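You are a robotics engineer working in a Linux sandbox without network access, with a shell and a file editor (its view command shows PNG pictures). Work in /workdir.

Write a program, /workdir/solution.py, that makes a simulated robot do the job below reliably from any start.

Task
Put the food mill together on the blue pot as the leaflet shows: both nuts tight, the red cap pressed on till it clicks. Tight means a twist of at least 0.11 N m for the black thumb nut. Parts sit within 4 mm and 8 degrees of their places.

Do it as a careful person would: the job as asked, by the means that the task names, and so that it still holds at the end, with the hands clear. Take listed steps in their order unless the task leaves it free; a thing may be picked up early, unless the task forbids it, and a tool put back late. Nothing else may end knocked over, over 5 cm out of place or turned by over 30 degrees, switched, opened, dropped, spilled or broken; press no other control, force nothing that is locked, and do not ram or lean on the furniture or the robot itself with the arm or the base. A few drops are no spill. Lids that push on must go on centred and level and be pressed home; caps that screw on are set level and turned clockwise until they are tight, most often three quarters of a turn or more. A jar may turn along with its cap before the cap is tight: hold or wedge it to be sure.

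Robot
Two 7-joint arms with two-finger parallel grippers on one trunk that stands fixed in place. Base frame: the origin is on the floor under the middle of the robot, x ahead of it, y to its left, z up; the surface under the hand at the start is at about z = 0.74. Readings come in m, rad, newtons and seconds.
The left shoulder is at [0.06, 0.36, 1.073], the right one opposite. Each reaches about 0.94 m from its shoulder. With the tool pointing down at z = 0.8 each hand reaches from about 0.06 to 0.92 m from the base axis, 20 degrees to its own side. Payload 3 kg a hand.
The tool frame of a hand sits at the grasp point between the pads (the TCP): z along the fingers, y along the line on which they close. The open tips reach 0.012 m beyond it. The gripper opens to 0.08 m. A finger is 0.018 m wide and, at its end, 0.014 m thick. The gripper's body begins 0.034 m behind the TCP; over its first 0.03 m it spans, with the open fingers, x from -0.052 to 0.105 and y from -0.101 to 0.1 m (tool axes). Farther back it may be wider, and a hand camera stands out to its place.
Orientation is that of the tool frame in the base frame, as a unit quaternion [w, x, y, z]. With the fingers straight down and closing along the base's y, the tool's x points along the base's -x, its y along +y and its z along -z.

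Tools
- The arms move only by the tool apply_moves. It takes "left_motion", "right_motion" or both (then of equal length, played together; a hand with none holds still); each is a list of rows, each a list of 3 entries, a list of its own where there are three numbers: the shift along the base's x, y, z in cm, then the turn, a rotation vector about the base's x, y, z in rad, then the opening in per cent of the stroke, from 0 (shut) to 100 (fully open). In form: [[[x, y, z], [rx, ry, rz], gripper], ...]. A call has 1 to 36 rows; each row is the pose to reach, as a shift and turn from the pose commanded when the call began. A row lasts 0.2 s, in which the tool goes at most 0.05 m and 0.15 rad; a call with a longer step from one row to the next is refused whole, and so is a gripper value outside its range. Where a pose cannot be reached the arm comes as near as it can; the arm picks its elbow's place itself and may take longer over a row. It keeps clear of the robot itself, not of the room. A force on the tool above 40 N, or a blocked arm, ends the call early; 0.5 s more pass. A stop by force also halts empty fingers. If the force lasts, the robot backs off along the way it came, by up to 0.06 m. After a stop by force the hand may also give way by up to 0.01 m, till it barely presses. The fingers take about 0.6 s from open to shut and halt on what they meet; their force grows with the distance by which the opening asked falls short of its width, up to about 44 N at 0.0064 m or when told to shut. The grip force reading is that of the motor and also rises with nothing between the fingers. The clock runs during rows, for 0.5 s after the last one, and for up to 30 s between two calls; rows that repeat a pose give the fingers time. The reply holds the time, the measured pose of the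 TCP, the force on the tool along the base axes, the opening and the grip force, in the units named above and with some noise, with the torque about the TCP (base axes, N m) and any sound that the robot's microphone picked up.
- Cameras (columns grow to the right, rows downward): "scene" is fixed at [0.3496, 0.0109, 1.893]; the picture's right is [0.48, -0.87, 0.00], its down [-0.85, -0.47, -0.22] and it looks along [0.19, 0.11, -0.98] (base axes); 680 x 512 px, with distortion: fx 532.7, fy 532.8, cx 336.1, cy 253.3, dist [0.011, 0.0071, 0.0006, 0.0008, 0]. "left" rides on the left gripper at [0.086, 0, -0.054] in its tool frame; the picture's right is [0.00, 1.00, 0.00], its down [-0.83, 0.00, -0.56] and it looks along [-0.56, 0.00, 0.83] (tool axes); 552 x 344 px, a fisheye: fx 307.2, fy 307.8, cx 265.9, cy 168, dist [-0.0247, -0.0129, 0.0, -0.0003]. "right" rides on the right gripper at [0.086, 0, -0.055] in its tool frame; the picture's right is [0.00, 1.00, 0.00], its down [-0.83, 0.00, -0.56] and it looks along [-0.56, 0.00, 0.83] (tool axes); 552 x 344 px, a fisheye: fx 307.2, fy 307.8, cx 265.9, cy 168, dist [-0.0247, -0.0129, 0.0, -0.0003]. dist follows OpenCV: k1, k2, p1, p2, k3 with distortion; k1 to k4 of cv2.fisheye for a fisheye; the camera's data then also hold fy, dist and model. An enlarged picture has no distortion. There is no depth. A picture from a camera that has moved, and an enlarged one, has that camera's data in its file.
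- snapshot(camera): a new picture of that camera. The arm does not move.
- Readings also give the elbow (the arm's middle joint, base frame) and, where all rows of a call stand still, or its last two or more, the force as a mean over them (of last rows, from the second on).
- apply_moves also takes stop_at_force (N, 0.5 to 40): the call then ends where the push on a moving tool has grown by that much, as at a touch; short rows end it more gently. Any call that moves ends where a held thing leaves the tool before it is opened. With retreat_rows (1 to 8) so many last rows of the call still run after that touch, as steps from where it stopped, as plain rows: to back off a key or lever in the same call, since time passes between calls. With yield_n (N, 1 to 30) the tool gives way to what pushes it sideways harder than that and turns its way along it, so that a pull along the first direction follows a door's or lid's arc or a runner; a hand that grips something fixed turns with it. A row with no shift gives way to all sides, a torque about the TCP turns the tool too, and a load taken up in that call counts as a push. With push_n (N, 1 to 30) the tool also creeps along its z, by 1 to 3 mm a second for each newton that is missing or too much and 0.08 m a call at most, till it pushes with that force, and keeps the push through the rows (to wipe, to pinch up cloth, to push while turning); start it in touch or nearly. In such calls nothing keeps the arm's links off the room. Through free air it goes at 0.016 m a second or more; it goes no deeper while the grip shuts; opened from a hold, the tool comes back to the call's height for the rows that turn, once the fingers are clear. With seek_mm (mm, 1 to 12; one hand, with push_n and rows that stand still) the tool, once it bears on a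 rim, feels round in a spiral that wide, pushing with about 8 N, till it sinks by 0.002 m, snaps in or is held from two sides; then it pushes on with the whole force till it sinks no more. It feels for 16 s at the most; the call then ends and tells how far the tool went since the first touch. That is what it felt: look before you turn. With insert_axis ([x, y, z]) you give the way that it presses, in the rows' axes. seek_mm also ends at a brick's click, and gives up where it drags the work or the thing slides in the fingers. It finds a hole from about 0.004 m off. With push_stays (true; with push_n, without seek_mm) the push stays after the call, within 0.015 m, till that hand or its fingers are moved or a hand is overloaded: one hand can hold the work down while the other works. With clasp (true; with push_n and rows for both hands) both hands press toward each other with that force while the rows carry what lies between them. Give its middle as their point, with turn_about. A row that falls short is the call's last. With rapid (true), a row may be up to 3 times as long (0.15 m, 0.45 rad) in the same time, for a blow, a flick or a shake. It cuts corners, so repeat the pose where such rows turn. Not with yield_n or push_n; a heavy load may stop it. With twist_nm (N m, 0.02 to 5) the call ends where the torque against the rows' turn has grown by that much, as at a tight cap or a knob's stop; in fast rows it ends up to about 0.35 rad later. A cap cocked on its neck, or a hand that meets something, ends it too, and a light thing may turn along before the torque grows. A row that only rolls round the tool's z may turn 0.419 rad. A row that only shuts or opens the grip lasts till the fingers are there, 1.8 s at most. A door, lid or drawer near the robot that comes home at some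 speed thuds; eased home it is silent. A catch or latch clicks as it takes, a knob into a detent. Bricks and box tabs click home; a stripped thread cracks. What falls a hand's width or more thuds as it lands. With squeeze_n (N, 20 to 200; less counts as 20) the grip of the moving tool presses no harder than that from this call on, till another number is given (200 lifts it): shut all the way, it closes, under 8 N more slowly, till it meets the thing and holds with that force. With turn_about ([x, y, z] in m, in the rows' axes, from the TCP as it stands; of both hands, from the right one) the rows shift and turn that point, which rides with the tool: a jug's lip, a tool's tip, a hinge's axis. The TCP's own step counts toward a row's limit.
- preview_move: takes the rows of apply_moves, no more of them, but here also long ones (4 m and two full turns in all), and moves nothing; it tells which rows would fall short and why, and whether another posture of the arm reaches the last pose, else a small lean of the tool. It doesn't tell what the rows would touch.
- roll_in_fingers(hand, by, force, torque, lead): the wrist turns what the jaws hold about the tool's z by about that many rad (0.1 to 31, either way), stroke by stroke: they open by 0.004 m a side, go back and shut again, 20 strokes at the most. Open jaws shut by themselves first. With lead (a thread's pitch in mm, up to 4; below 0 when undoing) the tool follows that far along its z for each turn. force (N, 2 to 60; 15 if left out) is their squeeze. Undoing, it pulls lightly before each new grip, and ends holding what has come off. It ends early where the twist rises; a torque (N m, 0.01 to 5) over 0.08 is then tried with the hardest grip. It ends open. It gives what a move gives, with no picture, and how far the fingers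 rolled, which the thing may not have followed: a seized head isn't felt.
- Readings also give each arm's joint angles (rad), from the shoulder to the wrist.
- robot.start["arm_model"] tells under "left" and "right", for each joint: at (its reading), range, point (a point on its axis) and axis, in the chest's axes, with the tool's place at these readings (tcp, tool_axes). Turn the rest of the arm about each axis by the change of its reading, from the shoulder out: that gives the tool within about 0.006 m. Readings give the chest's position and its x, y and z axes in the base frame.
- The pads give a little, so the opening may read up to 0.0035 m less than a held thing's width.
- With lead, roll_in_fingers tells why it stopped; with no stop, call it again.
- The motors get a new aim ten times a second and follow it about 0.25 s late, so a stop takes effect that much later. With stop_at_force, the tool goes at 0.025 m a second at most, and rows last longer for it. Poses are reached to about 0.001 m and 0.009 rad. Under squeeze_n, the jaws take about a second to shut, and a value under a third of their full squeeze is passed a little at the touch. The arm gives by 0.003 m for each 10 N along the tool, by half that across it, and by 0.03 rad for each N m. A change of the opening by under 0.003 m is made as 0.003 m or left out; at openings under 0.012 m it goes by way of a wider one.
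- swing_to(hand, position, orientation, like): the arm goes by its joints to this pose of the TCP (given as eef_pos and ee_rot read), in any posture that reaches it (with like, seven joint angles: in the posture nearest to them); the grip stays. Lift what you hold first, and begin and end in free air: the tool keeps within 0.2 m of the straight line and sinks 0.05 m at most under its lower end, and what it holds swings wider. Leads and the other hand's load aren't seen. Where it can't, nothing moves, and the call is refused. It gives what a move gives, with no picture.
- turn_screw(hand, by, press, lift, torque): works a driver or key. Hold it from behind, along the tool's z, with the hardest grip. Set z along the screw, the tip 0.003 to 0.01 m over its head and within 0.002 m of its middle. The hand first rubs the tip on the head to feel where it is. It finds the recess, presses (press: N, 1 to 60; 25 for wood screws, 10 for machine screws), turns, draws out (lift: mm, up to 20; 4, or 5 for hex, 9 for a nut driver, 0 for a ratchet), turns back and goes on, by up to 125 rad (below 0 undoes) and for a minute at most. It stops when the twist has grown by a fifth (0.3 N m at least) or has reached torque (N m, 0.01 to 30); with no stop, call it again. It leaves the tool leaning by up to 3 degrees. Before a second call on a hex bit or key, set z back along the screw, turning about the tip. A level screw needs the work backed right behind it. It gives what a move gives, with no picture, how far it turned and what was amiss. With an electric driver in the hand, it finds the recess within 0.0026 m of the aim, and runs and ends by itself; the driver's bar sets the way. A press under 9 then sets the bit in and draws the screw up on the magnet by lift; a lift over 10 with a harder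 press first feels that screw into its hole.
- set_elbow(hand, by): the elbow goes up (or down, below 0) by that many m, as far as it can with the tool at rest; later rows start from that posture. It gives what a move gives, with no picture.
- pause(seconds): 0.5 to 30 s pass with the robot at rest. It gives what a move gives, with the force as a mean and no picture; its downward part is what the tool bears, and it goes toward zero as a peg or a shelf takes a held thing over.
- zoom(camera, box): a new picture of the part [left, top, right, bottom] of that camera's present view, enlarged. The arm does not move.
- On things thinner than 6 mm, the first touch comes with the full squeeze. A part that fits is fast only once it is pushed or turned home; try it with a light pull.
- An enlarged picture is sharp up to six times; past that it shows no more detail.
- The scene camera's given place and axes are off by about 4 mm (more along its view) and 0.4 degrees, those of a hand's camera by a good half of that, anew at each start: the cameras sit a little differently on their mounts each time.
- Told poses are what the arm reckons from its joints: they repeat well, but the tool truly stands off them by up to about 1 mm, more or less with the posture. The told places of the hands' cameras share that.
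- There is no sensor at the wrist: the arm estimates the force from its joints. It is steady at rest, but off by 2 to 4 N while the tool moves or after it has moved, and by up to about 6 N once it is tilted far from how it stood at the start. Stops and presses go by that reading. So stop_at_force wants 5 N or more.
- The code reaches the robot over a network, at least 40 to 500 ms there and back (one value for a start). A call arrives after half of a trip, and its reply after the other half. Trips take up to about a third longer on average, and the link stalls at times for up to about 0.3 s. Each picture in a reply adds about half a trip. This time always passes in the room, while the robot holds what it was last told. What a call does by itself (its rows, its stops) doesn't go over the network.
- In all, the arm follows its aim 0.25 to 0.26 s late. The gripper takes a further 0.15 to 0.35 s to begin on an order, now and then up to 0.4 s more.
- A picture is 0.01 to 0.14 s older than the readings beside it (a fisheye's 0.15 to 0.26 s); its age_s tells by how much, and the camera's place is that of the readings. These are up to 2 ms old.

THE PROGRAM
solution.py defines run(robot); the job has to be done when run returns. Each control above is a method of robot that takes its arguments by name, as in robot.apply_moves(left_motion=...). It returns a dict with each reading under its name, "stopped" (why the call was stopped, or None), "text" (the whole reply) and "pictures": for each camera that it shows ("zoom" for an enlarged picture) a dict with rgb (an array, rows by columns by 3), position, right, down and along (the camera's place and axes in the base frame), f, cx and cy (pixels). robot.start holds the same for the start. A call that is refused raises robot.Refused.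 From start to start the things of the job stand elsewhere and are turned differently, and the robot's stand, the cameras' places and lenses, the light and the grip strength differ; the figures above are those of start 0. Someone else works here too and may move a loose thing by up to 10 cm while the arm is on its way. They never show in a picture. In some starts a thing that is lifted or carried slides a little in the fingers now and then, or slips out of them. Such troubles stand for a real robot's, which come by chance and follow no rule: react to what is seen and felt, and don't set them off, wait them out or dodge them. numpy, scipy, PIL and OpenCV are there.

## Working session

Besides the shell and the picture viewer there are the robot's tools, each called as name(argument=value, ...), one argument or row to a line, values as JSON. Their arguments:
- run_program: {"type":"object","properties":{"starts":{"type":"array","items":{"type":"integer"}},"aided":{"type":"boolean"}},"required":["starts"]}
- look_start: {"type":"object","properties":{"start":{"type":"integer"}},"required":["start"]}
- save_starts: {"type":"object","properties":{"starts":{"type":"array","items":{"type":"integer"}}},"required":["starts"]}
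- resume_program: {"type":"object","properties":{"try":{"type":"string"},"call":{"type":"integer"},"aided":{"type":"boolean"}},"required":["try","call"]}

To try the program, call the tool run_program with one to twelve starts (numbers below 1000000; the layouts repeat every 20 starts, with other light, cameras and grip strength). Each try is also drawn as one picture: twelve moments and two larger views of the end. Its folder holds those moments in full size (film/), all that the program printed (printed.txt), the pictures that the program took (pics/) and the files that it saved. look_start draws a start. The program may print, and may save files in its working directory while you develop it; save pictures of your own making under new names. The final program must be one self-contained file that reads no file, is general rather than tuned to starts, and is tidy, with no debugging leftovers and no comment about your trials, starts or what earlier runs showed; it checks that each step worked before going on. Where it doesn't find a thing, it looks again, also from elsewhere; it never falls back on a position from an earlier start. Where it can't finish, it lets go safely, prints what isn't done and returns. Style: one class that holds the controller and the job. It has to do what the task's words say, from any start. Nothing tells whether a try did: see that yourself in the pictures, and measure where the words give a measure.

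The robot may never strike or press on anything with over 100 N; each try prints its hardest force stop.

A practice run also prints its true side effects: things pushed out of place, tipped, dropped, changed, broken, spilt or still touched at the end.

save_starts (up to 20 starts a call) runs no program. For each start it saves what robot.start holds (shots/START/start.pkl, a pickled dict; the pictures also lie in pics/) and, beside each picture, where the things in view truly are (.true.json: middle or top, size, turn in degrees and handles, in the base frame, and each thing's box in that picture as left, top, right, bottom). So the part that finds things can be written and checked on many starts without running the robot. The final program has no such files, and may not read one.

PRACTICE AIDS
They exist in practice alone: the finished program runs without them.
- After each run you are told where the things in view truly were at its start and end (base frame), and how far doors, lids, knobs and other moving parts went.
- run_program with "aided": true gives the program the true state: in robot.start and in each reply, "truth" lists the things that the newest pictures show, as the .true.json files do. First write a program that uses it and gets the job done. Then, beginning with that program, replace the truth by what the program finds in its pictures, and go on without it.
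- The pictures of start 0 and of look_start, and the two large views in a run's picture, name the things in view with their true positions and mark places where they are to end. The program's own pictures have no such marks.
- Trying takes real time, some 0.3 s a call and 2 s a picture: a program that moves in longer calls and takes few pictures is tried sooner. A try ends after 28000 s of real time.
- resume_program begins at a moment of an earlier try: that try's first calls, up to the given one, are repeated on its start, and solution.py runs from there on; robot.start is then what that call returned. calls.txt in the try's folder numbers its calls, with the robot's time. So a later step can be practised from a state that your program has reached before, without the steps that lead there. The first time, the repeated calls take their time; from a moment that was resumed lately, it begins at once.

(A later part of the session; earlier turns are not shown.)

```bash
cd /workdir && cat src/20_models.py; cat dev/hooks.py; cat dev/ed.py; cat dev/stress.py
```

```text
# ------------------------------------------------------------------ shapes
# Shapes are written in millimetres, with z up from the part's foot. An edge
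# sample holds a point, the edge's direction and, for the outline of a round
# wall, its signed radius (the point then lies on the axis).

def curve(points):
    points = np.asarray(points, float)
    along = np.diff(points, axis=0)
    middle = (points[1:] + points[:-1]) / 2
    return np.c_[middle * MM, along / length(along)[:, None], np.zeros(len(along))]


def line(a, b, count):
    return curve(np.linspace(a, b, count + 1))


def circle(radius, z, count, x=0.0):
    angle = np.linspace(0, 2 * np.pi, count, endpoint=False)
    cos, sin, zero = np.cos(angle), np.sin(angle), np.zeros(count)
    return np.c_[(x + radius * cos) * MM, radius * sin * MM, zero + z * MM, -sin, cos, zero, zero]


def wall(radius, z0, z1, count, x=0.0):
    axis = line((x, 0, z0), (x, 0, z1), count)
    return np.vstack([axis + [0, 0, 0, 0, 0, 0, side * radius * MM] for side in (-1, 1)])


def rectangle(x0, x1, half, z, along, across):
    """A level rectangle, left open at its corners."""
    return np.vstack([line((x0 + 1, y, z), (x1 - 1, y, z), along) for y in (-half, half)]
                     + [line((x, 1 - half, z), (x, half - 1, z), across) for x in (x0, x1)])


def twofold(edges):
    return np.vstack([edges, edges * [-1, -1, 1, -1, -1, 1, 1]])


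def ring(z0, z1, outer, inner=-99.0, x=0.0):
    """A round solid; a radius may be a pair, for its lower and its upper end."""
    return "ring", np.r_[z0, z1, np.broadcast_to(outer, 2), np.broadcast_to(inner, 2), x] * MM


def box(x0, x1, y0, y1, z0, z1):
    return "box", np.array([[x0, y0, z0], [x1, y1, z1]]) * MM


def blades(radius, high, low):
    """Two blades, each winding down from one height to the other over a third of a turn."""
    return "blades", np.array([radius, high, low]) * MM


def gap(solids, points):
    """How far points lie outside a set of solids (below zero inside)."""
    nearest = np.full(points.shape[:-1], np.inf)
    for form, size in solids:
        if form == "box":
            outside = np.maximum(size[0] - points, points - size[1]).max(-1)
        elif form == "blades":
            radius = np.hypot(points[..., 0], points[..., 1])
            turn = wrap(np.arctan2(points[..., 1], points[..., 0]) - 60 * DEG, np.pi) / (60 * DEG)
            above = points[..., 2] - np.interp(turn, (-1, 1), size[1:])
            outside = np.maximum.reduce([radius - size[0], (np.abs(turn) - 1) * radius, above, -4 * MM - above])
        else:
            z0, z1, outer0, outer1, inner0, inner1, x = size
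            z = points[..., 2]
            part = np.clip((z - z0) / (z1 - z0), 0, 1)
            radius = np.hypot(points[..., 0] - x, points[..., 1])
            outside = np.maximum.reduce([z0 - z, z - z1, radius - outer0 - part * (outer1 - outer0),
                                         inner0 + part * (inner1 - inner0) - radius])
        nearest = np.minimum(nearest, outside)
    return nearest


def skin(solids, step):
    """Points spread over the surfaces of solids."""
    def steps(low, high):
        return np.linspace(low, high, int(np.ceil((high - low) / step)) + 1)

    clouds = []
    for form, size in solids:
        if form == "box":
            grid = np.stack(np.meshgrid(*map(steps, size[0], size[1])), -1).reshape(-1, 3)
            clouds.append(grid[gap([(form, size)], grid) > -1e-6])
            continue
        if form == "blades":
            radius, turn = (grid.ravel() for grid in np.meshgrid(steps(0, size[0]), np.linspace(0, 120 * DEG, 25)))
            blade = np.c_[radius * np.cos(turn), radius * np.sin(turn), np.interp(turn, (0, 120 * DEG), size[1:])]
            clouds += [blade, blade * [-1, -1, 1]]
            continue
        z0, z1, outer0, outer1, inner0, inner1, x = size
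        for z in steps(z0, z1):
            outer, inner = (np.interp(z, (z0, z1), ends) for ends in ((outer0, outer1), (inner0, inner1)))
            for radius in steps(max(inner, 0), outer) if z == z1 else [outer]:
                angle = steps(0, 2 * np.pi * radius) / max(radius, 1e-9)
                clouds.append(np.c_[x + radius * np.cos(angle), radius * np.sin(angle), np.full(len(angle), z)])
    return np.vstack(clouds)


def shape(edges, solids, period=0.0, step=4 * MM):
    """Edges to fit, and solids that hide them and take up room.

    The shape looks the same after a turn by period about z (0: after any turn).
    """
    cloud = skin(solids, step)
    low, high = cloud.min(0), cloud.max(0)
    middle = (low + high) / 2
    return SimpleNamespace(edges=np.vstack(edges), groups=edges, solids=solids, cloud=cloud, period=period,
                           middle=middle, height=high[2], radius=length(cloud - middle).max())


def blade_edges():
    turn = np.linspace(0, 120 * DEG, 25)
    rim = np.c_[45.2 * np.cos(turn), 45.2 * np.sin(turn), np.linspace(22.0, 2.2, 25)]
    spokes = [line(end * [0.3, 0.3, 1], end, 10) for end in (rim[0], rim[-1])]
    return [twofold(edge) for edge in [curve(rim)] + spokes]


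def knurl(z):
    turn = np.linspace(0, 2 * np.pi, 73)
    radius = 11.35 + 0.43 * np.cos(12 * turn)
    return curve(np.c_[radius * np.cos(turn), radius * np.sin(turn), np.full(73, z)])


SHAPES = {
    "pot": shape(
        [circle(75, 80, 72), circle(72, 80, 72), wall(75, 10, 76, 10)],
        [ring(0, 80, 75, 72), ring(0, 3, 75)]),
    "hopper": shape(
        [circle(86, 60, 72), circle(83, 60, 72), circle(43, 3, 36),
         twofold(line((112, -12, 59.6), (112, 12, 59.6), 6)),
         twofold(np.vstack([line((90, y, 59.6), (110, y, 59.6), 5) for y in (-13.8, 13.8)])),
         twofold(wall(3, 62, 79, 6, x=98.1))],
        [ring(3, 60, (53, 86), (50, 83)), ring(0, 3, 53, 43), ring(20, 23, 80, 62),
         box(86, 111.8, -13.6, 13.6, 50, 59.6), box(-111.8, -86, -13.6, 13.6, 50, 59.6),
         ring(60, 81, 3, x=98.1), ring(60, 81, 3, x=-98.1)], np.pi),
    "disc": shape(
        [circle(48.5, 3, 72), circle(9, 18, 28), circle(3.45, 18, 20), wall(9, 6, 17, 4)],
        [ring(0, 3, 48.5), ring(3, 18, 9, 3.45)]),
    "paddle": shape(
        blade_edges() + [circle(12.5, 24, 24), wall(12.5, 14, 23, 3), wall(5, 26, 61, 14), wall(3, 75, 84, 6),
                         circle(2, 86.2, 10),
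                         twofold(np.vstack([line((3.55, y, 63), (3.55, y, 72), 4) for y in (-3.55, 3.55)]))],
        [ring(0, 13, 3), ring(13, 24, 12.5), ring(24, 62, 5), box(-3.55, 3.55, -3.55, 3.55, 62, 74),
         ring(74, 86, 3), blades(45, 21.8, 2)], np.pi),
    "sleeve": shape(
        [circle(10, 28, 36), circle(5.5, 28, 24), wall(10, 2, 26, 10), circle(10, 0, 24), circle(5.5, 0, 16)],
        [ring(0, 28, 10, 5.5)]),
    "bar": shape(
        [rectangle(-112, 112, 11, 8, 44, 6), circle(5.55, 8, 20), twofold(circle(3.5, 8, 14, x=98.1))],
        [box(-112, 112, -11, 11, 0, 8)], np.pi),
    "bar on hopper": shape(
        [rectangle(-112, 112, 11, 8, 44, 6), circle(86, 0, 72), circle(83, 0, 72)],
        [box(-112, 112, -11, 11, 0, 8), ring(-57, 0, (53, 86), (50, 83))], np.pi),
    "stud": shape(
        [wall(3, 1, 10.5, 10), circle(2.1, 13, 16), circle(3, 0.1, 16)],
        [ring(0, 11, 3), ring(11, 13, (3, 2.1))]),
    "nut": shape(
        [knurl(16), circle(3.3, 16, 20), wall(11.9, 5, 15, 8), knurl(4.5)[::2],
         circle(8, 0, 28), wall(8, 0.5, 4, 2), circle(3.3, 0, 20)],
        [ring(4.5, 16, 11.2, 3.3), ring(0, 4.5, 8, 3.3)], 30 * DEG),
    "crank": shape(
        [rectangle(-9.7, 9.7, 9.78, 12.08, 7, 7), rectangle(-4, 4, 4, 12.08, 5, 5),
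         rectangle(-9.7, 9.7, 9.78, 0.4, 5, 5),
         twofold(np.vstack([line((9.65, y, 1), (9.65, y, 11), 4) for y in (-9.77, 9.77)])),
         np.vstack([line((12, y, 7.3), (58, y, 7.3), 12) for y in (-7.76, 7.76)]),
         np.vstack([line((12, y, 1.63), (58, y, 1.63), 8) for y in (-7.76, 7.76)]),
         wall(11.85, 29, 40, 6, x=55.95), circle(11.7, 42.8, 24, x=55.95), circle(5.9, 7.6, 14, x=55.95)],
        [box(-9.65, 9.65, -9.75, 9.75, 0, 12), box(9.65, 64, -7.7, 7.7, 1.6, 7.2),
         ring(7, 26, (5, 11.5), x=55.95), ring(26, 42.8, 11.4, x=55.95), ring(42.8, 46, (11, 7), x=55.95)],
        2 * np.pi),
    "cap": shape(
        [circle(10, 14.8, 36), wall(10, 1, 14, 8), circle(10, 0, 28)],
        [ring(0, 14.8, 10), ring(14.8, 18, (10, 2))]),
    "bush": shape(
        [circle(9, 16, 28), circle(3.5, 16, 20)],
        [ring(0, 16, 9, 3.5)]),
    "leaflet": shape(
        [line((1, -205, 2), (1, 205, 2), 30)] + [line((6, y, 6), (62, y, 86), 20) for y in (-210, 210)],
        [box(0.7 * z, 0.7 * z + 12, -210, 210, z, z + 12) for z in range(0, 265, 12)], 2 * np.pi, 12 * MM),
}


def finger_shape(opening):
    """The edges of both finger tips in the tool frame, to find the camera's mount by."""
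    ends = [((8.0, 1.5, 10.4), (8.05, 8.7, 10.5)), ((8.3, 9.9, 10.3), (8.3, 13.6, 10.3)),
            ((8.9, 9.45, 9.6), (9.1, 9.35, -5.0)), ((8.95, 1.7, -5.4), (9.05, 8.6, -5.5)),
            ((-8.15, 0.7, -5.6), (-8.0, 7.2, -5.85)), ((8.0, 8.0, -5.9), (-7.4, 8.0, -5.9)),
            ((8.85, 14.3, 9.2), (8.9, 14.4, -5.0))]
    edges = np.vstack([line(a, b, int(length(np.subtract(a, b)))) for a, b in ends]) + [0, opening / 2, 0, 0, 0, 0, 0]
    edges = np.vstack([edges, edges * [1, -1, 1, 1, -1, 1, 1]])
    return SimpleNamespace(edges=edges, solids=[], cloud=edges[:, :3], middle=np.zeros(3), radius=0.01)


def finger_solids(opening):
    inner, solids = opening / MM / 2, []
    for y0, y1, z0, z1 in ((0, 15, -6.5, 12), (8, 21, -15, -6.5), (12, 27, -26, -15), (10, 27, -34, -26)):
        solids += [box(-9.5, 9.5, inner + y0, inner + y1, z0, z1), box(-9.5, 9.5, -inner - y1, -inner - y0, z0, z1)]
    return solids


HAND_BODY = [box(-40, 40, -108, 108, -125, -34), box(0, 111, -34, 34, -125, -34), box(-55, 0, -34, 34, -125, -50),
             ring(-260, -100, 60)]
HAND_CORNERS = np.array([(x, side * y, -34) for x, y in ((-52, 28), (105, 28), (-34, 102), (34, 102))
                         for side in (-1, 1)]) * MM


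# ======================= DEV HOOKS =======================
import pickle, time, os, traceback
np.set_printoptions(precision=1, suppress=True, linewidth=200)
LOG = open('log.txt', 'w')
_print = print
def log(*a): _print(*a, file=LOG, flush=True)
TROUBLES = [0]; MAX_TROUBLES = 12
class Enough(BaseException): pass
def print(*a):
    _print(*a); log('!!', *a); TROUBLES[0] += 1
    if TROUBLES[0] == MAX_TROUBLES: raise Enough()
class Spy:
    def __init__(s, r): s.r = r; s.n = 0; s.truth = r.start.get('truth', []); s.start = r.start; s.Refused = r.Refused; s.t = 0
    def __getattr__(s, k):
        f = getattr(s.r, k)
        def g(**kw):
            r = f(**kw); s.n += 1; s.t = r.get('t', s.t)
            if r.get('truth'): s.truth = r['truth']
            extra = [x for x in r['text'].split('\n') if not x.startswith(('left_', 'right_', 'chest', 't:', 'left joints', 'right joints', 'stops so', 'stopped in'))]
            if k not in ('zoom', 'snapshot'):
                h = s.h = kw.get('hand') or ('left' if 'left_motion' in kw else 'right' if 'right_motion' in kw else vars(s).get('h', 'left'))
                o = {a: b for a, b in kw.items() if 'motion' not in a}
                if r.get('stopped'): extra.append('STOP ' + str(r['stopped'])[:80])
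                if r.get('heard'): extra.append('HEARD ' + repr(r['heard']))
                if o or extra or VERBOSE: log(f'    #{s.n} t={s.t} {h[0]}', np.array(r[h + '_eef_pos']) * 1000, 'w', r[h + '_gripper_width'], 'F', r[h + '_ft_force'], 'M', r[h + '_ft_torque'], o or '', ' | '.join(extra)[:300])
            return r
        return g
VERBOSE = False
_fit = fit; NF = [0]; CUR = {}
def overlay(part, at, view):
    im = view.rgb.copy(); im = (im * min(3.0, max(1.0, 110 / max(np.median(im), 1)))).clip(0, 255).astype(np.uint8); vis = visible(part, at, view)
    if vis.sum() < 1: return im
    px, n = project(part.edges[vis], at[None], view); off, c = nearest_edges(view, px[0], n[0], 2.5)
    for p, nn, o, cc in zip(px[0], n[0], off, c):
        t = nn[::-1] * [1, -1] * 2.0
        cv2.line(im, tuple(((p - t) * 16).astype(int)), tuple(((p + t) * 16).astype(int)), (0, 255, 0) if abs(o) < 1.3 and cc > 0.03 else (255, 0, 255), 1, cv2.LINE_AA, 4)
    return im[::-1, ::-1]
def fit(part, start, views, spread, frame=None, tries=1500):
    t0 = time.process_time(); at, q = _fit(part, start, views, spread, frame, tries); NF[0] += 1
    k = ([k for k, v in SHAPES.items() if v is part] + ['fingers'])[0]; spy = CUR['spy']
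    tr = [t for t in spy.truth if t['name'].split()[-1] == k and 'centre' in t]; e = ''
    if tr:
        mid = carry(at, part.middle); t = min(tr, key=lambda t: length(mid - t['centre']))
        e = f"err {(mid - t['centre']) * 1000} T.tilt {t['tilt']} T.yaw {t['yaw']}"
    log(f'  fit{NF[0]} #{spy.n} {k} q={q:.2f} at', at[:3, 3] * 1000, 'moved', (at - start)[:3, 3] * 1000, f'tilt {tilt_of(at) / DEG:.1f} yaw {yaw_of(at) / DEG:.1f}', e, f'{time.process_time() - t0:.1f}s')
    pickle.dump(dict(kind=k, start=start, spread=spread, frame=frame, tries=tries, at=at, q=q, truth=tr, views=[dict(jpg=cv2.imencode('.jpg', v.rgb, [1, 95])[1], camera=v.camera, f=v.f, centre=v.centre, blockers=v.blockers) for v in views]), open(f'fit{NF[0]:03d}_{k}.pkl', 'wb'))
    ims = [overlay(part, at, v) for v in views]; H = max(i.shape[0] for i in ims)
    cv2.imwrite(f'fit{NF[0]:03d}_{k}.jpg', np.hstack([np.pad(i, ((0, H - i.shape[0]), (0, 0), (0, 0))) for i in ims])[..., ::-1])
    return at, q
def traced(name):
    f = getattr(FoodMill, name)
    def g(self, *a, **k):
        log(f'{name} #{self.robot.n} t={self.robot.t} cpu={time.process_time():.0f}', *[x for x in a if isinstance(x, (str, float))], *(['J', [self.reply[h + '_joint angles'][:3] for h in SIDES]] if name in ('install', 'line_up') else []))
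        if name in ('install', 'tighten', 'press_cap', 'line_up', 'insert'):
            pickle.dump({k: v for k, v in vars(self).items() if k not in ('robot', 'reply') and not callable(v)}, open(f'state_{self.robot.n + CUR.get("n0", 0)}_{name}.pkl', 'wb'))
        if name == 'drag_to_middle': log('   ecc drag', self.eccentricity(a[1]) * 1000)
        r = f(self, *a, **k)
        if name == 'line_up' and self.load.name in ('paddle', 'bar'): log('   ecc', self.eccentricity(self.at['paddle']) * 1000 if self.load.name == 'bar' else (self.at['disc'] - self.at['hopper'])[:2, 3] * 1000)
        if name == 'centre_paddle': log('   ecc after', self.eccentricity(self.at['paddle']) * 1000)
        if name == 'survey': log('   ', {k: (v[:3, 3] * 1000).round().tolist() for k, v in self.at.items()}, len(self.free_spots))
        if name.startswith('plan') and r: log('   ->', r[0], 'pitch/yaw at pick', np.degrees(tool_angles(r[0], self.at[a[0]] @ r[1])[0]), round(np.degrees(tool_angles(r[0], self.at[a[0]] @ r[1])[1])), 'goal', round(np.degrees(r[2])) if np.isscalar(r[2]) else (r[2][:3, 3] * 1000, round(tilt_of(r[2]) / DEG)))
        return r
    setattr(FoodMill, name, g)
for _n in ('survey', 'install', 'pick', 'line_up', 'insert', 'set_down', 'plan_fitting', 'plan_transfer', 'tighten', 'press_cap', 'release', 'centre_paddle', 'drag_to_middle', 'find_mill', 'recover', 'make_room'):
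    if hasattr(FoodMill, _n): traced(_n)
def run(robot):
    spy = CUR['spy'] = Spy(robot); t0 = time.time()
    try:
        dev_main(spy)
    except Enough: pass
    except Exception:
        TROUBLES[0] = 99; log(traceback.format_exc()); print(traceback.format_exc()[-200:])
    TROUBLES[0] = 99; print(f'end t={spy.t} calls={spy.n} cpu={time.process_time():.0f} real={time.time() - t0:.0f}')
def resumed(spy, path):
    m = FoodMill.__new__(FoodMill); m.robot, m.reply = spy, spy.start; vars(m).update(pickle.load(open(path, 'rb'))); vars(m).setdefault('tried', {h: [] for h in SIDES}); vars(m).setdefault('pot_slid', np.zeros(2))
    CUR['n0'] = int(os.path.basename(path).split('_')[1]); m.reply = spy.pause(seconds=0.5); return m
def dev_main(spy): FoodMill(spy).assemble()
def sub(p, *pairs):
    s=open('/workdir/src/'+p).read()
    for a,b in pairs:
        assert s.count(a)==1,(p,a,s.count(a))
        s=s.replace(a,b)
    open('/workdir/src/'+p,'w').write(s)
MAX_TROUBLES = 14
def dev_main(spy):
    global ways_to_hold
    m = FoodMill(spy)
    seed = int(abs(spy.start['right_eef_pos'][0] * 1e4 + spy.start['left_eef_pos'][1] * 1e5 + spy.start['pictures']['left']['cx'] * 100)); rng = np.random.default_rng(seed)
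    names = list(STEPS)
    rooms = set(rng.choice(names[1:], 2, replace=False).tolist())
    drop = ['disc', 'paddle', 'sleeve', 'bar', 'nut 2', 'crank', 'cap', 'hopper'][seed % 8]
    print('TEST rooms', rooms, 'drop', drop)
    state = dict(dropped=False, knob=False)
    ins = m.insert
    def insert(yaw, nudge):
        if m.load.name == drop and not state['dropped']:
            state['dropped'] = True; h = m.load.hand
            m.set_opening(h, STEPS[drop].width + 14 * MM); m.go(h, m.tool(h) @ shift(z=-30 * MM)); m.set_opening(h, 0)
        return ins(yaw, nudge)
    m.insert = insert
    pf = m.plan_fitting; pt = m.plan_transfer; w0 = ways_to_hold
    m.plan_fitting = lambda name: None if name == 'crank' and not state['knob'] else pf(name)
    def plan_transfer(name):
        global ways_to_hold
        if name == 'crank' and not state['knob']:
            state['knob'] = True; ways_to_hold = lambda n, at: [w for w in w0(n, at) if w[2] > 5]
        r = pt(name); ways_to_hold = w0; return r
    m.plan_transfer = plan_transfer
    for name in ['pot'] + names:
        if name in rooms:
            keep = m.at.get('bush'); a = rng.uniform(0, 7)
            m.at['bush'] = shift(0.11 * np.cos(a), 0.11 * np.sin(a)) @ m.at['pot']
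            try: m.make_room('bush', 0.0)
            except RuntimeError as e: print('room', e); m.recover()
            m.at.pop('bush', None)
            if keep is not None: m.at['bush'] = keep
            T = {t['name'].split()[-1]: t for t in spy.truth if 'centre' in t}
            log('ROOM', name, round(a / DEG), m.pot_slid * 1000, {k: (T[k]['centre'], T[k]['tilt']) for k in ('pot', 'hopper', 'disc') if k in T})
        if not m.persist(name): print('FAILED', name); break
    m.withdraw()
```

```bash
cd /workdir && cat src/30_vision.py src/35_survey.py
```

```text
# ------------------------------------------------------------------ vision
# A view holds a picture, the camera's pose (x right, y down, z along), its
# lens, and what may stand in the way: pairs of solids and their pose.

def told_camera(picture):
    axes = np.array([picture["right"], picture["down"], picture["along"]]).T
    return pose(picture["position"], Rotation.from_matrix(axes).as_rotvec())


def make_view(picture, camera, blockers=()):
    tone = np.log(picture["rgb"].astype(np.float32) + 20)
    return SimpleNamespace(rgb=picture["rgb"], tone=tone, camera=camera, f=picture["f"],
                           centre=np.array([picture["cx"], picture["cy"]]), blockers=list(blockers), fields={})


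def fisheye_pixels(lens, points):
    """Pixels of points given in a hand camera's frame."""
    off_axis = np.hypot(points[..., 0], points[..., 1]) + 1e-12
    angle = np.arctan2(off_axis, points[..., 2])
    scale = angle * np.polyval(list(lens["dist"][::-1]) + [1], angle ** 2) / off_axis
    return np.stack([lens["f"] * scale * points[..., 0] + lens["cx"],
                     lens["fy"] * scale * points[..., 1] + lens["cy"]], -1)


def edge_field(tone, faint=0.02):
    """Edge direction as a doubled angle; its size goes toward 1 on a clear edge."""
    tone = cv2.GaussianBlur(tone, (0, 0), 1.0)
    gx, gy = (cv2.Sobel(tone, cv2.CV_32F, *order, scale=0.125) for order in ((1, 0), (0, 1)))
    xx, yy, xy = (gx * gx).mean(-1), (gy * gy).mean(-1), (gx * gy).mean(-1)
    return np.stack([xx - yy, 2 * xy], -1) / (xx + yy + faint ** 2)[..., None]


def project(edges, poses, view):
    """Pixels and normals of edge samples, for each of several poses."""
    local = (inverse(view.camera) @ poses).astype(np.float32 if len(poses) > 9 else float)
    turn, edges = local[:, :3, :3].transpose(0, 2, 1), edges.astype(local.dtype)
    points = edges[:, :3] @ turn + local[:, None, :3, 3]
    along = edges[:, 3:6] @ turn
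    across = np.cross(along, points)
    walls = edges[:, 6] != 0
    if walls.any():
        radius, side = edges[walls, 6], across[:, walls]
        points[:, walls] += side * (radius / np.sqrt(np.maximum((side ** 2).sum(-1) - radius ** 2, 1e-6)))[..., None]
        across[:, walls] = np.cross(along[:, walls], points[:, walls])
    pixels = points[..., :2] / np.maximum(points[..., 2:], 1e-3) * view.f + view.centre.astype(local.dtype)
    return pixels, across[..., :2] / (np.hypot(across[..., :1], across[..., 1:2]) + 1e-12)


def visible(part, at, view):
    """Which edge samples are in the picture and not hidden."""
    eye = view.camera[:3, 3]
    points, along = carry(at, part.edges[:, :3]), part.edges[:, 3:6] @ at[:3, :3].T
    side = np.cross(along, points - eye)
    squarely = length(side) / length(points - eye)
    points = points + side / (length(side)[:, None] + 1e-9) * part.edges[:, 6:] * 1.06
    toward = (eye - points) / length(eye - points)[:, None]
    steps = np.r_[np.arange(0.7, 12, 1.0), np.arange(12, 60, 2.0), np.arange(60, 200, 3.0)] * MM
    rays = points[:, None] + toward[:, None] * steps[:, None]
    seen = (squarely > 0.2) & (gap(part.solids, carry(inverse(at), rays)).min(1) > -0.1 * MM)
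    rays = rays[:, steps < length(eye - points).max()].astype(np.float32)
    for solids, place in view.blockers:
        seen[seen] = gap(solids, carry(inverse(place), rays[seen])).min(1, initial=1.0) > -0.1 * MM
    pixels = project(part.edges, at[None], view)[0][0]
    return seen & (pixels > 3).all(1) & (pixels < np.array(view.rgb.shape[1::-1]) - 4).all(1)


def moved(poses, steps, frame):
    """Poses after small steps (shift, turn) along the axes of a frame and about its origin."""
    change = np.tile(np.eye(4), (len(steps), 1, 1))
    change[:, :3, :3] = Rotation.from_rotvec(steps[:, 3:]).as_matrix()
    change[:, :3, 3] = steps[:, :3]
    return frame @ change @ inverse(frame) @ poses


def agreement(edges, poses, view, grain):
    """Summed agreement of edge samples with the picture at a grain in metres, per pose."""
    distance = length(poses[0, :3, 3] - view.camera[:3, 3])
    shrink = 2 ** max(0, round(2 * np.log2(grain * view.f / distance)) / 2)
    if shrink not in view.fields:
        small = cv2.resize(view.tone, None, fx=1 / shrink, fy=1 / shrink, interpolation=cv2.INTER_AREA)
        view.fields[shrink] = np.pad(edge_field(small), ((1, 1), (1, 1), (0, 0)))
    field, sums = view.fields[shrink], []
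    for start in range(0, len(poses), 2000):
        pixels, normals = project(edges, poses[start:start + 2000], view)
        index = np.clip((pixels + 0.5) / shrink + 1, 0, np.array(field.shape[1::-1]) - 1).astype(np.int32)
        found = field.reshape(-1, 2)[index[..., 1] * field.shape[1] + index[..., 0]]
        nx, ny = normals[..., 0], normals[..., 1]
        match = np.maximum(found[..., 0] * (nx * nx - ny * ny) + found[..., 1] * 2 * nx * ny, 0)
        sums.append((match ** 3).sum(1))
    return np.concatenate(sums)


def search(part, start, views, spread, frame, tries):
    """The best step from a pose within a spread, by breeding from coarse to fine."""
    random = np.random.default_rng(0)
    lever = np.r_[1, 1, 1, np.full(3, length(carry(inverse(frame) @ start, part.cloud)).max())]
    grain = np.clip((spread * lever).max() / 6, 0.2 * MM, part.radius / 18)
    steps = random.uniform(-1, 1, (tries, 6)) * spread
    steps[0] = 0
    best = steps[0]
    for generation in range(9):
        if generation % 3 == 0:
            loose = generation == 0 and spread[3:].max() > 20 * DEG
            seen = [visible(part, moved(start, best[None], frame)[0], view) | loose for view in views]
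        poses = moved(start, steps, frame)
        thin = 1 + len(steps) // 5000
        score = sum(agreement(part.edges[shown][::thin], poses, view, grain) for view, shown in zip(views, seen))
        parents = steps[np.argsort(-score)[:max(12, len(steps) // (20 if generation < 2 else 10))]]
        best = parents[0]
        count = max(300, len(steps) // 2)
        jitter = random.normal(size=(count, 6)) * np.minimum(grain * 1.2 / lever, spread / 2)
        children = parents[random.integers(len(parents), size=count)] + jitter
        steps = np.vstack([parents, np.clip(children, -spread, spread)])
        if generation >= 2:
            grain = max(grain * 0.72, 0.12 * MM)
    return best


def nearest_edges(view, pixels, normals, reach):
    """Along each normal, the offset of the likeliest edge and its contrast."""
    offsets = np.arange(-reach - 1.5, reach + 1.6, 0.5)
    profile = 0
    for slide in (-2, -1, 0, 1, 2):
        spots = (pixels + slide * normals[:, ::-1] * [1, -1])[:, None] + offsets[:, None] * normals[:, None]
        spots = spots.astype(np.float32)
        profile = profile + cv2.remap(view.rgb.astype(np.float32), spots[..., 0], spots[..., 1], cv2.INTER_LINEAR,
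                                      borderMode=cv2.BORDER_REPLICATE) / 5
    slope = length(profile[:, 4:] - profile[:, :-4])
    contrast = slope / length(profile[:, 4:] + profile[:, :-4] + 40) * 2
    offsets = offsets[3:-3]
    before, here, after = slope[:, :-2], slope[:, 1:-1], slope[:, 2:]
    peaks = (here >= before) & (here > after)
    merit = peaks * np.minimum(contrast[:, 1:-1], 0.15) * np.exp(-(offsets / reach) ** 2)
    row, pick = np.arange(len(pixels)), merit.argmax(1)
    bend = np.minimum((before - 2 * here + after)[row, pick], -1e-6)
    return offsets[pick] + 0.25 * (before - after)[row, pick] / bend, (peaks * contrast[:, 1:-1])[row, pick]


def polish(part, start, step, views, spread, frame):
    """Draw a step onto the nearest edges; returns the pose and which edge samples were found."""
    probes = np.vstack([np.zeros(6), np.eye(6) * 1e-5])
    for turn, reach in enumerate((5, 4, 3, 2.5, 2.5, 2.5)):
        poses = moved(start, step + probes, frame)
        if turn in (0, 3):
            seen = [part.edges[visible(part, poses[0], view)] for view in views]
        normal, target, found = np.diag(spread ** -2), -step / spread ** 2, []
        for view, edges in zip(views, seen):
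            if len(edges) < 8:
                continue
            pixels, normals = project(edges, poses, view)
            offset, contrast = nearest_edges(view, pixels[0], normals[0], reach)
            slope = ((pixels[1:] - pixels[0]) * normals[0]).sum(-1).T / 1e-5
            weight = contrast ** 2 / (contrast ** 2 + 0.05 ** 2) / (1 + (offset / (0.3 * reach)) ** 2) ** 2 / 4
            normal = normal + slope.T @ (slope * weight[:, None])
            target = target + slope.T @ (weight * offset)
            found.extend((np.abs(offset) < 1.3) & (contrast > 0.03))
        step = step + np.linalg.solve(normal, target)
    return moved(start, step[None], frame)[0], found


def fit(part, start, views, spread, frame=None, tries=1500):
    """Fit a part's pose to views; returns it with the share of its edges that were found.

    The spread bounds the shift and turn from start, along the axes of the frame
    (by default the base's axes, at the part's middle). Views from different
    places never quite agree, so the edges are counted in each by itself.
    """
    spread = np.maximum(np.asarray(spread, float), 1e-7)
    frame = pose(carry(start, part.middle)) if frame is None else frame
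    at, found = polish(part, start, search(part, start, views, spread, frame, tries), views, spread, frame)
    if len(views) > 1:
        play = np.r_[np.full(3, 0.1 * MM), np.full(3, 1e-7)]
        found = [hit for view in views for hit in polish(part, at, np.zeros(6), [view], play, frame)[1]]
    return at, (np.mean(found) if len(found) >= 20 else 0.0)


def looks_like(kind, at, view):
    """Tell the small round parts apart by their colour."""
    if kind not in ("nut", "cap", "sleeve"):
        return True
    part = SHAPES[kind]
    points = carry(inverse(view.camera), carry(at, part.middle))
    middle, size = points[:2] / points[2] * view.f + view.centre, 10 * MM / points[2] * view.f
    rows, columns = np.indices(view.rgb.shape[:2])[:, ::4, ::4]
    radius, colours = np.hypot(columns - middle[0], rows - middle[1]) / size, view.rgb[::4, ::4]
    if not (radius < 0.8).any():
        return False
    own, around = (np.median(colours[zone], 0) + 1.0 for zone in (radius < 0.8, radius > 1.7))
    red, dark = own[0] * own[2] > 1.6 * own[1] ** 2, own[1] < 0.62 * around[1]
    return {"cap": red, "nut": dark and not red, "sleeve": not red and own[2] > 0.62 * around[2]}[kind]


# --------------------------------------------------------------- table map
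# Wide pictures are laid flat on planes at several heights and averaged. What
# truly lies at a height agrees between the pictures; prints and shadows fade.

TABLE = 0.74
BOARD = 8 * MM
CELL = 2 * MM
BINS = 8
ON_THE_POT = {"hopper": 60 * MM, "bar": 120 * MM}
TINTS = {"nut": (-0.33, -0.33, -0.33), "cap": (1.0, -1.0, 0.0), "sleeve": (-0.5, 0.0, 1.5)}


def table_map(shots, low, high):
    """Edge directions and tints of a region; shots are pairs of a picture and its camera."""
    x, y = np.meshgrid(np.arange(low[0], high[0], CELL), np.arange(low[1], high[1], CELL))
    grid = np.stack([x, y, np.full(x.shape, TABLE)], -1)
    angles = np.arange(BINS) * 2 * np.pi / BINS
    sheets = []
    for picture, camera in shots:
        pixels = fisheye_pixels(picture, carry(inverse(camera), grid)).astype(np.float32)
        clear = (picture["rgb"].shape[1] - 2, picture["cy"] + 0.22 * picture["f"])
        valid = (pixels > 1).all(-1) & (pixels < clear).all(-1)
        valid &= length(grid[..., :2] - camera[:2, 3]) < camera[2, 3] - TABLE
        sharp = 0.4 * CELL * picture["f"] / (camera[2, 3] - TABLE)
        rgb = cv2.remap(cv2.GaussianBlur(picture["rgb"], (0, 0), sharp), pixels[..., 0], pixels[..., 1],
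                        cv2.INTER_LINEAR, borderMode=cv2.BORDER_REPLICATE)
        tone = np.log(rgb.astype(np.float32) + 8)
        edges = np.maximum(edge_field(tone) @ np.float32([np.cos(angles), np.sin(angles)]), 0) ** 3
        tints = (tone - np.log(cv2.medianBlur(rgb, 31).astype(np.float32) + 8)) @ np.float32([*TINTS.values()]).T
        layers = np.dstack([edges, np.clip(tints, 0, 1), np.ones(x.shape)]) * valid[..., None] * 255
        sheets.append((layers.astype(np.uint8), camera[:3, 3]))
    return SimpleNamespace(sheets=sheets, low=np.array(low), size=x.shape, planes={})


def plane(table, height):
    """The averaged layers at a height over the table."""
    key = round(height / (4 * MM))
    if key not in table.planes:
        total = 0
        for layers, eye in table.sheets:
            scale = 1 - key * 4 * MM / (eye[2] - TABLE)
            warp = np.c_[np.eye(2) * scale, (eye[:2] - table.low) / CELL * (1 - scale)]
            total = total + cv2.warpAffine(layers, warp, table.size[::-1]).astype(np.uint16)
        mean = total[..., :-1] * np.float32(255) / (total[..., -1:] + np.float32(150))
        table.planes[key] = np.ascontiguousarray(mean.astype(np.uint8).transpose(2, 0, 1))
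    return table.planes[key]


def peaks(table, score, count):
    """Places of the highest peaks of a score map, with their cells."""
    rows, columns = np.nonzero((score == cv2.dilate(score, np.ones((15, 15), np.uint8))) & (score > 0))
    order = np.argsort(-score[rows, columns])[:count]
    return [(table.low + CELL * np.array([columns[i], rows[i]]), (rows[i], columns[i])) for i in order]


def rest_poses(kind):
    """The ways in which a part commonly stands, relative to the table under it."""
    if kind == "leaflet":
        return [spin(turn) for turn in np.arange(-30, 31, 1.0) * DEG]
    part = SHAPES[kind]
    stances = [shift(z=z) for z in (0, BOARD)]
    if kind in ON_THE_POT:
        stances += [shift(z=ON_THE_POT[kind])]
    if kind == "paddle":
        stances += [shift(z=11 * MM)] + [
            pose((0, 0, z * MM), side * lean * DEG * np.array([np.cos(axis * DEG), np.sin(axis * DEG), 0]))
            for lean, axis, z in ((12, 118, 2), (19, 97, 6), (24, 107, 6)) for side in (-1, 1)]
    step = (7 if kind == "paddle" else 5) * MM / part.radius
    return [spin(turn) @ stance for turn in np.arange(0, part.period or step, step) for stance in stances]


def outline_matches(table, kind, count=6):
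    """The likeliest poses of a part, each with its score; every stretch of its outline counts."""
    edges = SHAPES[kind].edges
    edges = edges[(edges[:, 6] == 0) & (np.abs(edges[:, 5]) < 0.9) & (edges[:, 2] > 0.5 * MM)]
    edges = edges[np.linspace(0, len(edges) - 1, 72).astype(int)]
    stances = rest_poses(kind)
    rows, columns = table.size
    best, which = np.zeros(table.size, np.float32), np.zeros(table.size, int)
    for number, stance in enumerate(stances):
        points, along = carry(stance, edges[:, :3]), edges[:, 3:6] @ stance[:3, :3].T
        bins = np.round((np.arctan2(along[:, 1], along[:, 0]) / np.pi + 0.5) * BINS).astype(int) % BINS
        sums = np.full((8, rows, columns), 40, np.uint16)
        for i, (x, y) in enumerate(np.round(points[:, :2] / CELL).astype(int)):
            if abs(x) < columns and abs(y) < rows:
                source = plane(table, points[i, 2])[bins[i], max(y, 0):rows + min(y, 0), max(x, 0):columns + min(x, 0)]
                sums[i // 9, max(-y, 0):rows + min(-y, 0), max(-x, 0):columns + min(-x, 0)] += source
        product = sums.prod(0, dtype=np.float32)
        which[product > best] = number
        best = np.maximum(best, product)
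    score = best ** (1 / 8) / (255 * 9)
    return [(score[cell], shift(*place, TABLE) @ stances[which[cell]]) for place, cell in peaks(table, score, count)]


def tint_matches(table, kind, count=25):
    """The likeliest places of a small part, each with its score."""
    height = BOARD / 2 + 0.7 * SHAPES[kind].height
    layer = plane(table, height)[BINS + list(TINTS).index(kind)].astype(np.float32) / 255
    around = np.max([np.roll(cv2.blur(layer, (5, 5)), (round(11 * np.cos(turn)), round(11 * np.sin(turn))), (0, 1))
                     for turn in np.arange(12) * 30 * DEG], 0)
    score = cv2.GaussianBlur(layer, (0, 0), 2.5) - 0.6 * around
    return [(score[cell], shift(*place, TABLE + BOARD / 2)) for place, cell in peaks(table, score, count)]


def free_spots(table, places, earlier):
    """Flat, empty spots amid the things, each with the radius of its room."""
    outline = np.array([*places, *(spot for spot, _ in earlier)])
    inside = np.zeros(table.size, np.uint8)
    cv2.fillConvexPoly(inside, cv2.convexHull(((outline - table.low) / CELL).astype(np.int32)), 1)
    busy = np.maximum(plane(table, 0)[:BINS].max(0), plane(table, BOARD)[:BINS].max(0)) > 60
    room = cv2.distanceTransform((~busy).astype(np.uint8), cv2.DIST_L2, 5) * CELL * inside
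    rows, columns = np.nonzero(room[::10, ::10] > 25 * MM)
    return [(table.low + CELL * 10 * np.array([column, row]), room[10 * row, 10 * column])
            for row, column in zip(rows, columns)]
```

```bash
cd /workdir && sed -n 266,292p src/50_job.py; ls runs | tail -30; cat dev/lg.sh dev/t20.py
```

```text
    def look_around(self, hand, names, station):
        """Fit things, and the load, to views from both sides, and again with one from the middle.

        station(side) gives the tool's pose before it is moved to that side.
        """
        sightings = {name: [] for name in names}
        for side in (1, -1, 0):
            tool = station(side)
            tool = shift(*side * LOOK_ASIDE * tool[:2, 1]) @ tool
            if side and not np.isfinite(strain(hand, tool)):
                tool = shift(*(SHOULDERS[hand] - tool[:3, 3])[:2] * 0.05) @ tool
            self.travel(hand, tool)
            if self.load and side >= 0:
                self.measure_load()
            for name, views in sightings.items():
                views.append(self.view_of(name, hand, 10 * MM))
                if name in ("paddle", "disc"):
                    top = carry(self.at[name], (0, 0, shape_of(name).height))
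                    views.append(self.view(hand, top, 25 * MM, name))
                if side <= 0:
                    self.update(name, views, roughly=side < 0)
                if name == "bar":
                    self.note_studs()

    def survey(self, offset=0.0):
        """Fly both cameras over the table and note where the loose things are."""
029_start41
029_start42
029_start43
029_start44
029_start45
029_start47
029_start50
030_start60
030_start61
030_start62
030_start63
030_start65
030_start66
030_start67
030_start70
030_start71
030_start72
030_start74
030_start77
031_start71
033_start80
033_start82
033_start83
033_start84
033_start87
033_start88
033_start89
033_start90
033_start93
033_start96
#!/bin/bash
# lg.sh run pattern before after
grep -n -B${3:-8} -A${4:-8} -m${5:-1} -E "$2" /workdir/runs/$1/log.txt | sed -E "s/\{'stop_at_force': ([0-9]+)\}/sf\1/; s/ T\.tilt/ Tt/; s/ T\.yaw/ Ty/; s/ [0-9.]+s$//; s/ +/ /g" | cut -c1-${W:-250}
import sys,pickle,glob,time; sys.path.insert(0,'/workdir')
sys.path.insert(0,"/workdir/dev"); from lib import *
np.set_printoptions(precision=3,suppress=True,linewidth=200)
def st(p):
    m=FoodMill.__new__(FoodMill); vars(m).update(pickle.load(open(p,'rb'))); vars(m).setdefault('tried',{'left':[],'right':[]}); return m
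def show(m,name):
    t=time.time(); r=m.plan_fitting(name)
    kind='fit'
    if not r:
        kind='transfer'
        try: r=m.plan_transfer(name)
        except RuntimeError as e: print(name,e); return
    l,y=tool_angles(r[0],m.at[name]@r[1])
    print(name,kind,r[0],'lean',np.degrees(l).round(),'yaw',round(np.degrees(y)),'pitch',round(180-tilt_of(r[1])/DEG), round(np.degrees(r[2])) if kind=='fit' else (r[2][:3,3],round(tilt_of(r[2])/DEG)),f'{time.time()-t:.1f}s')
```

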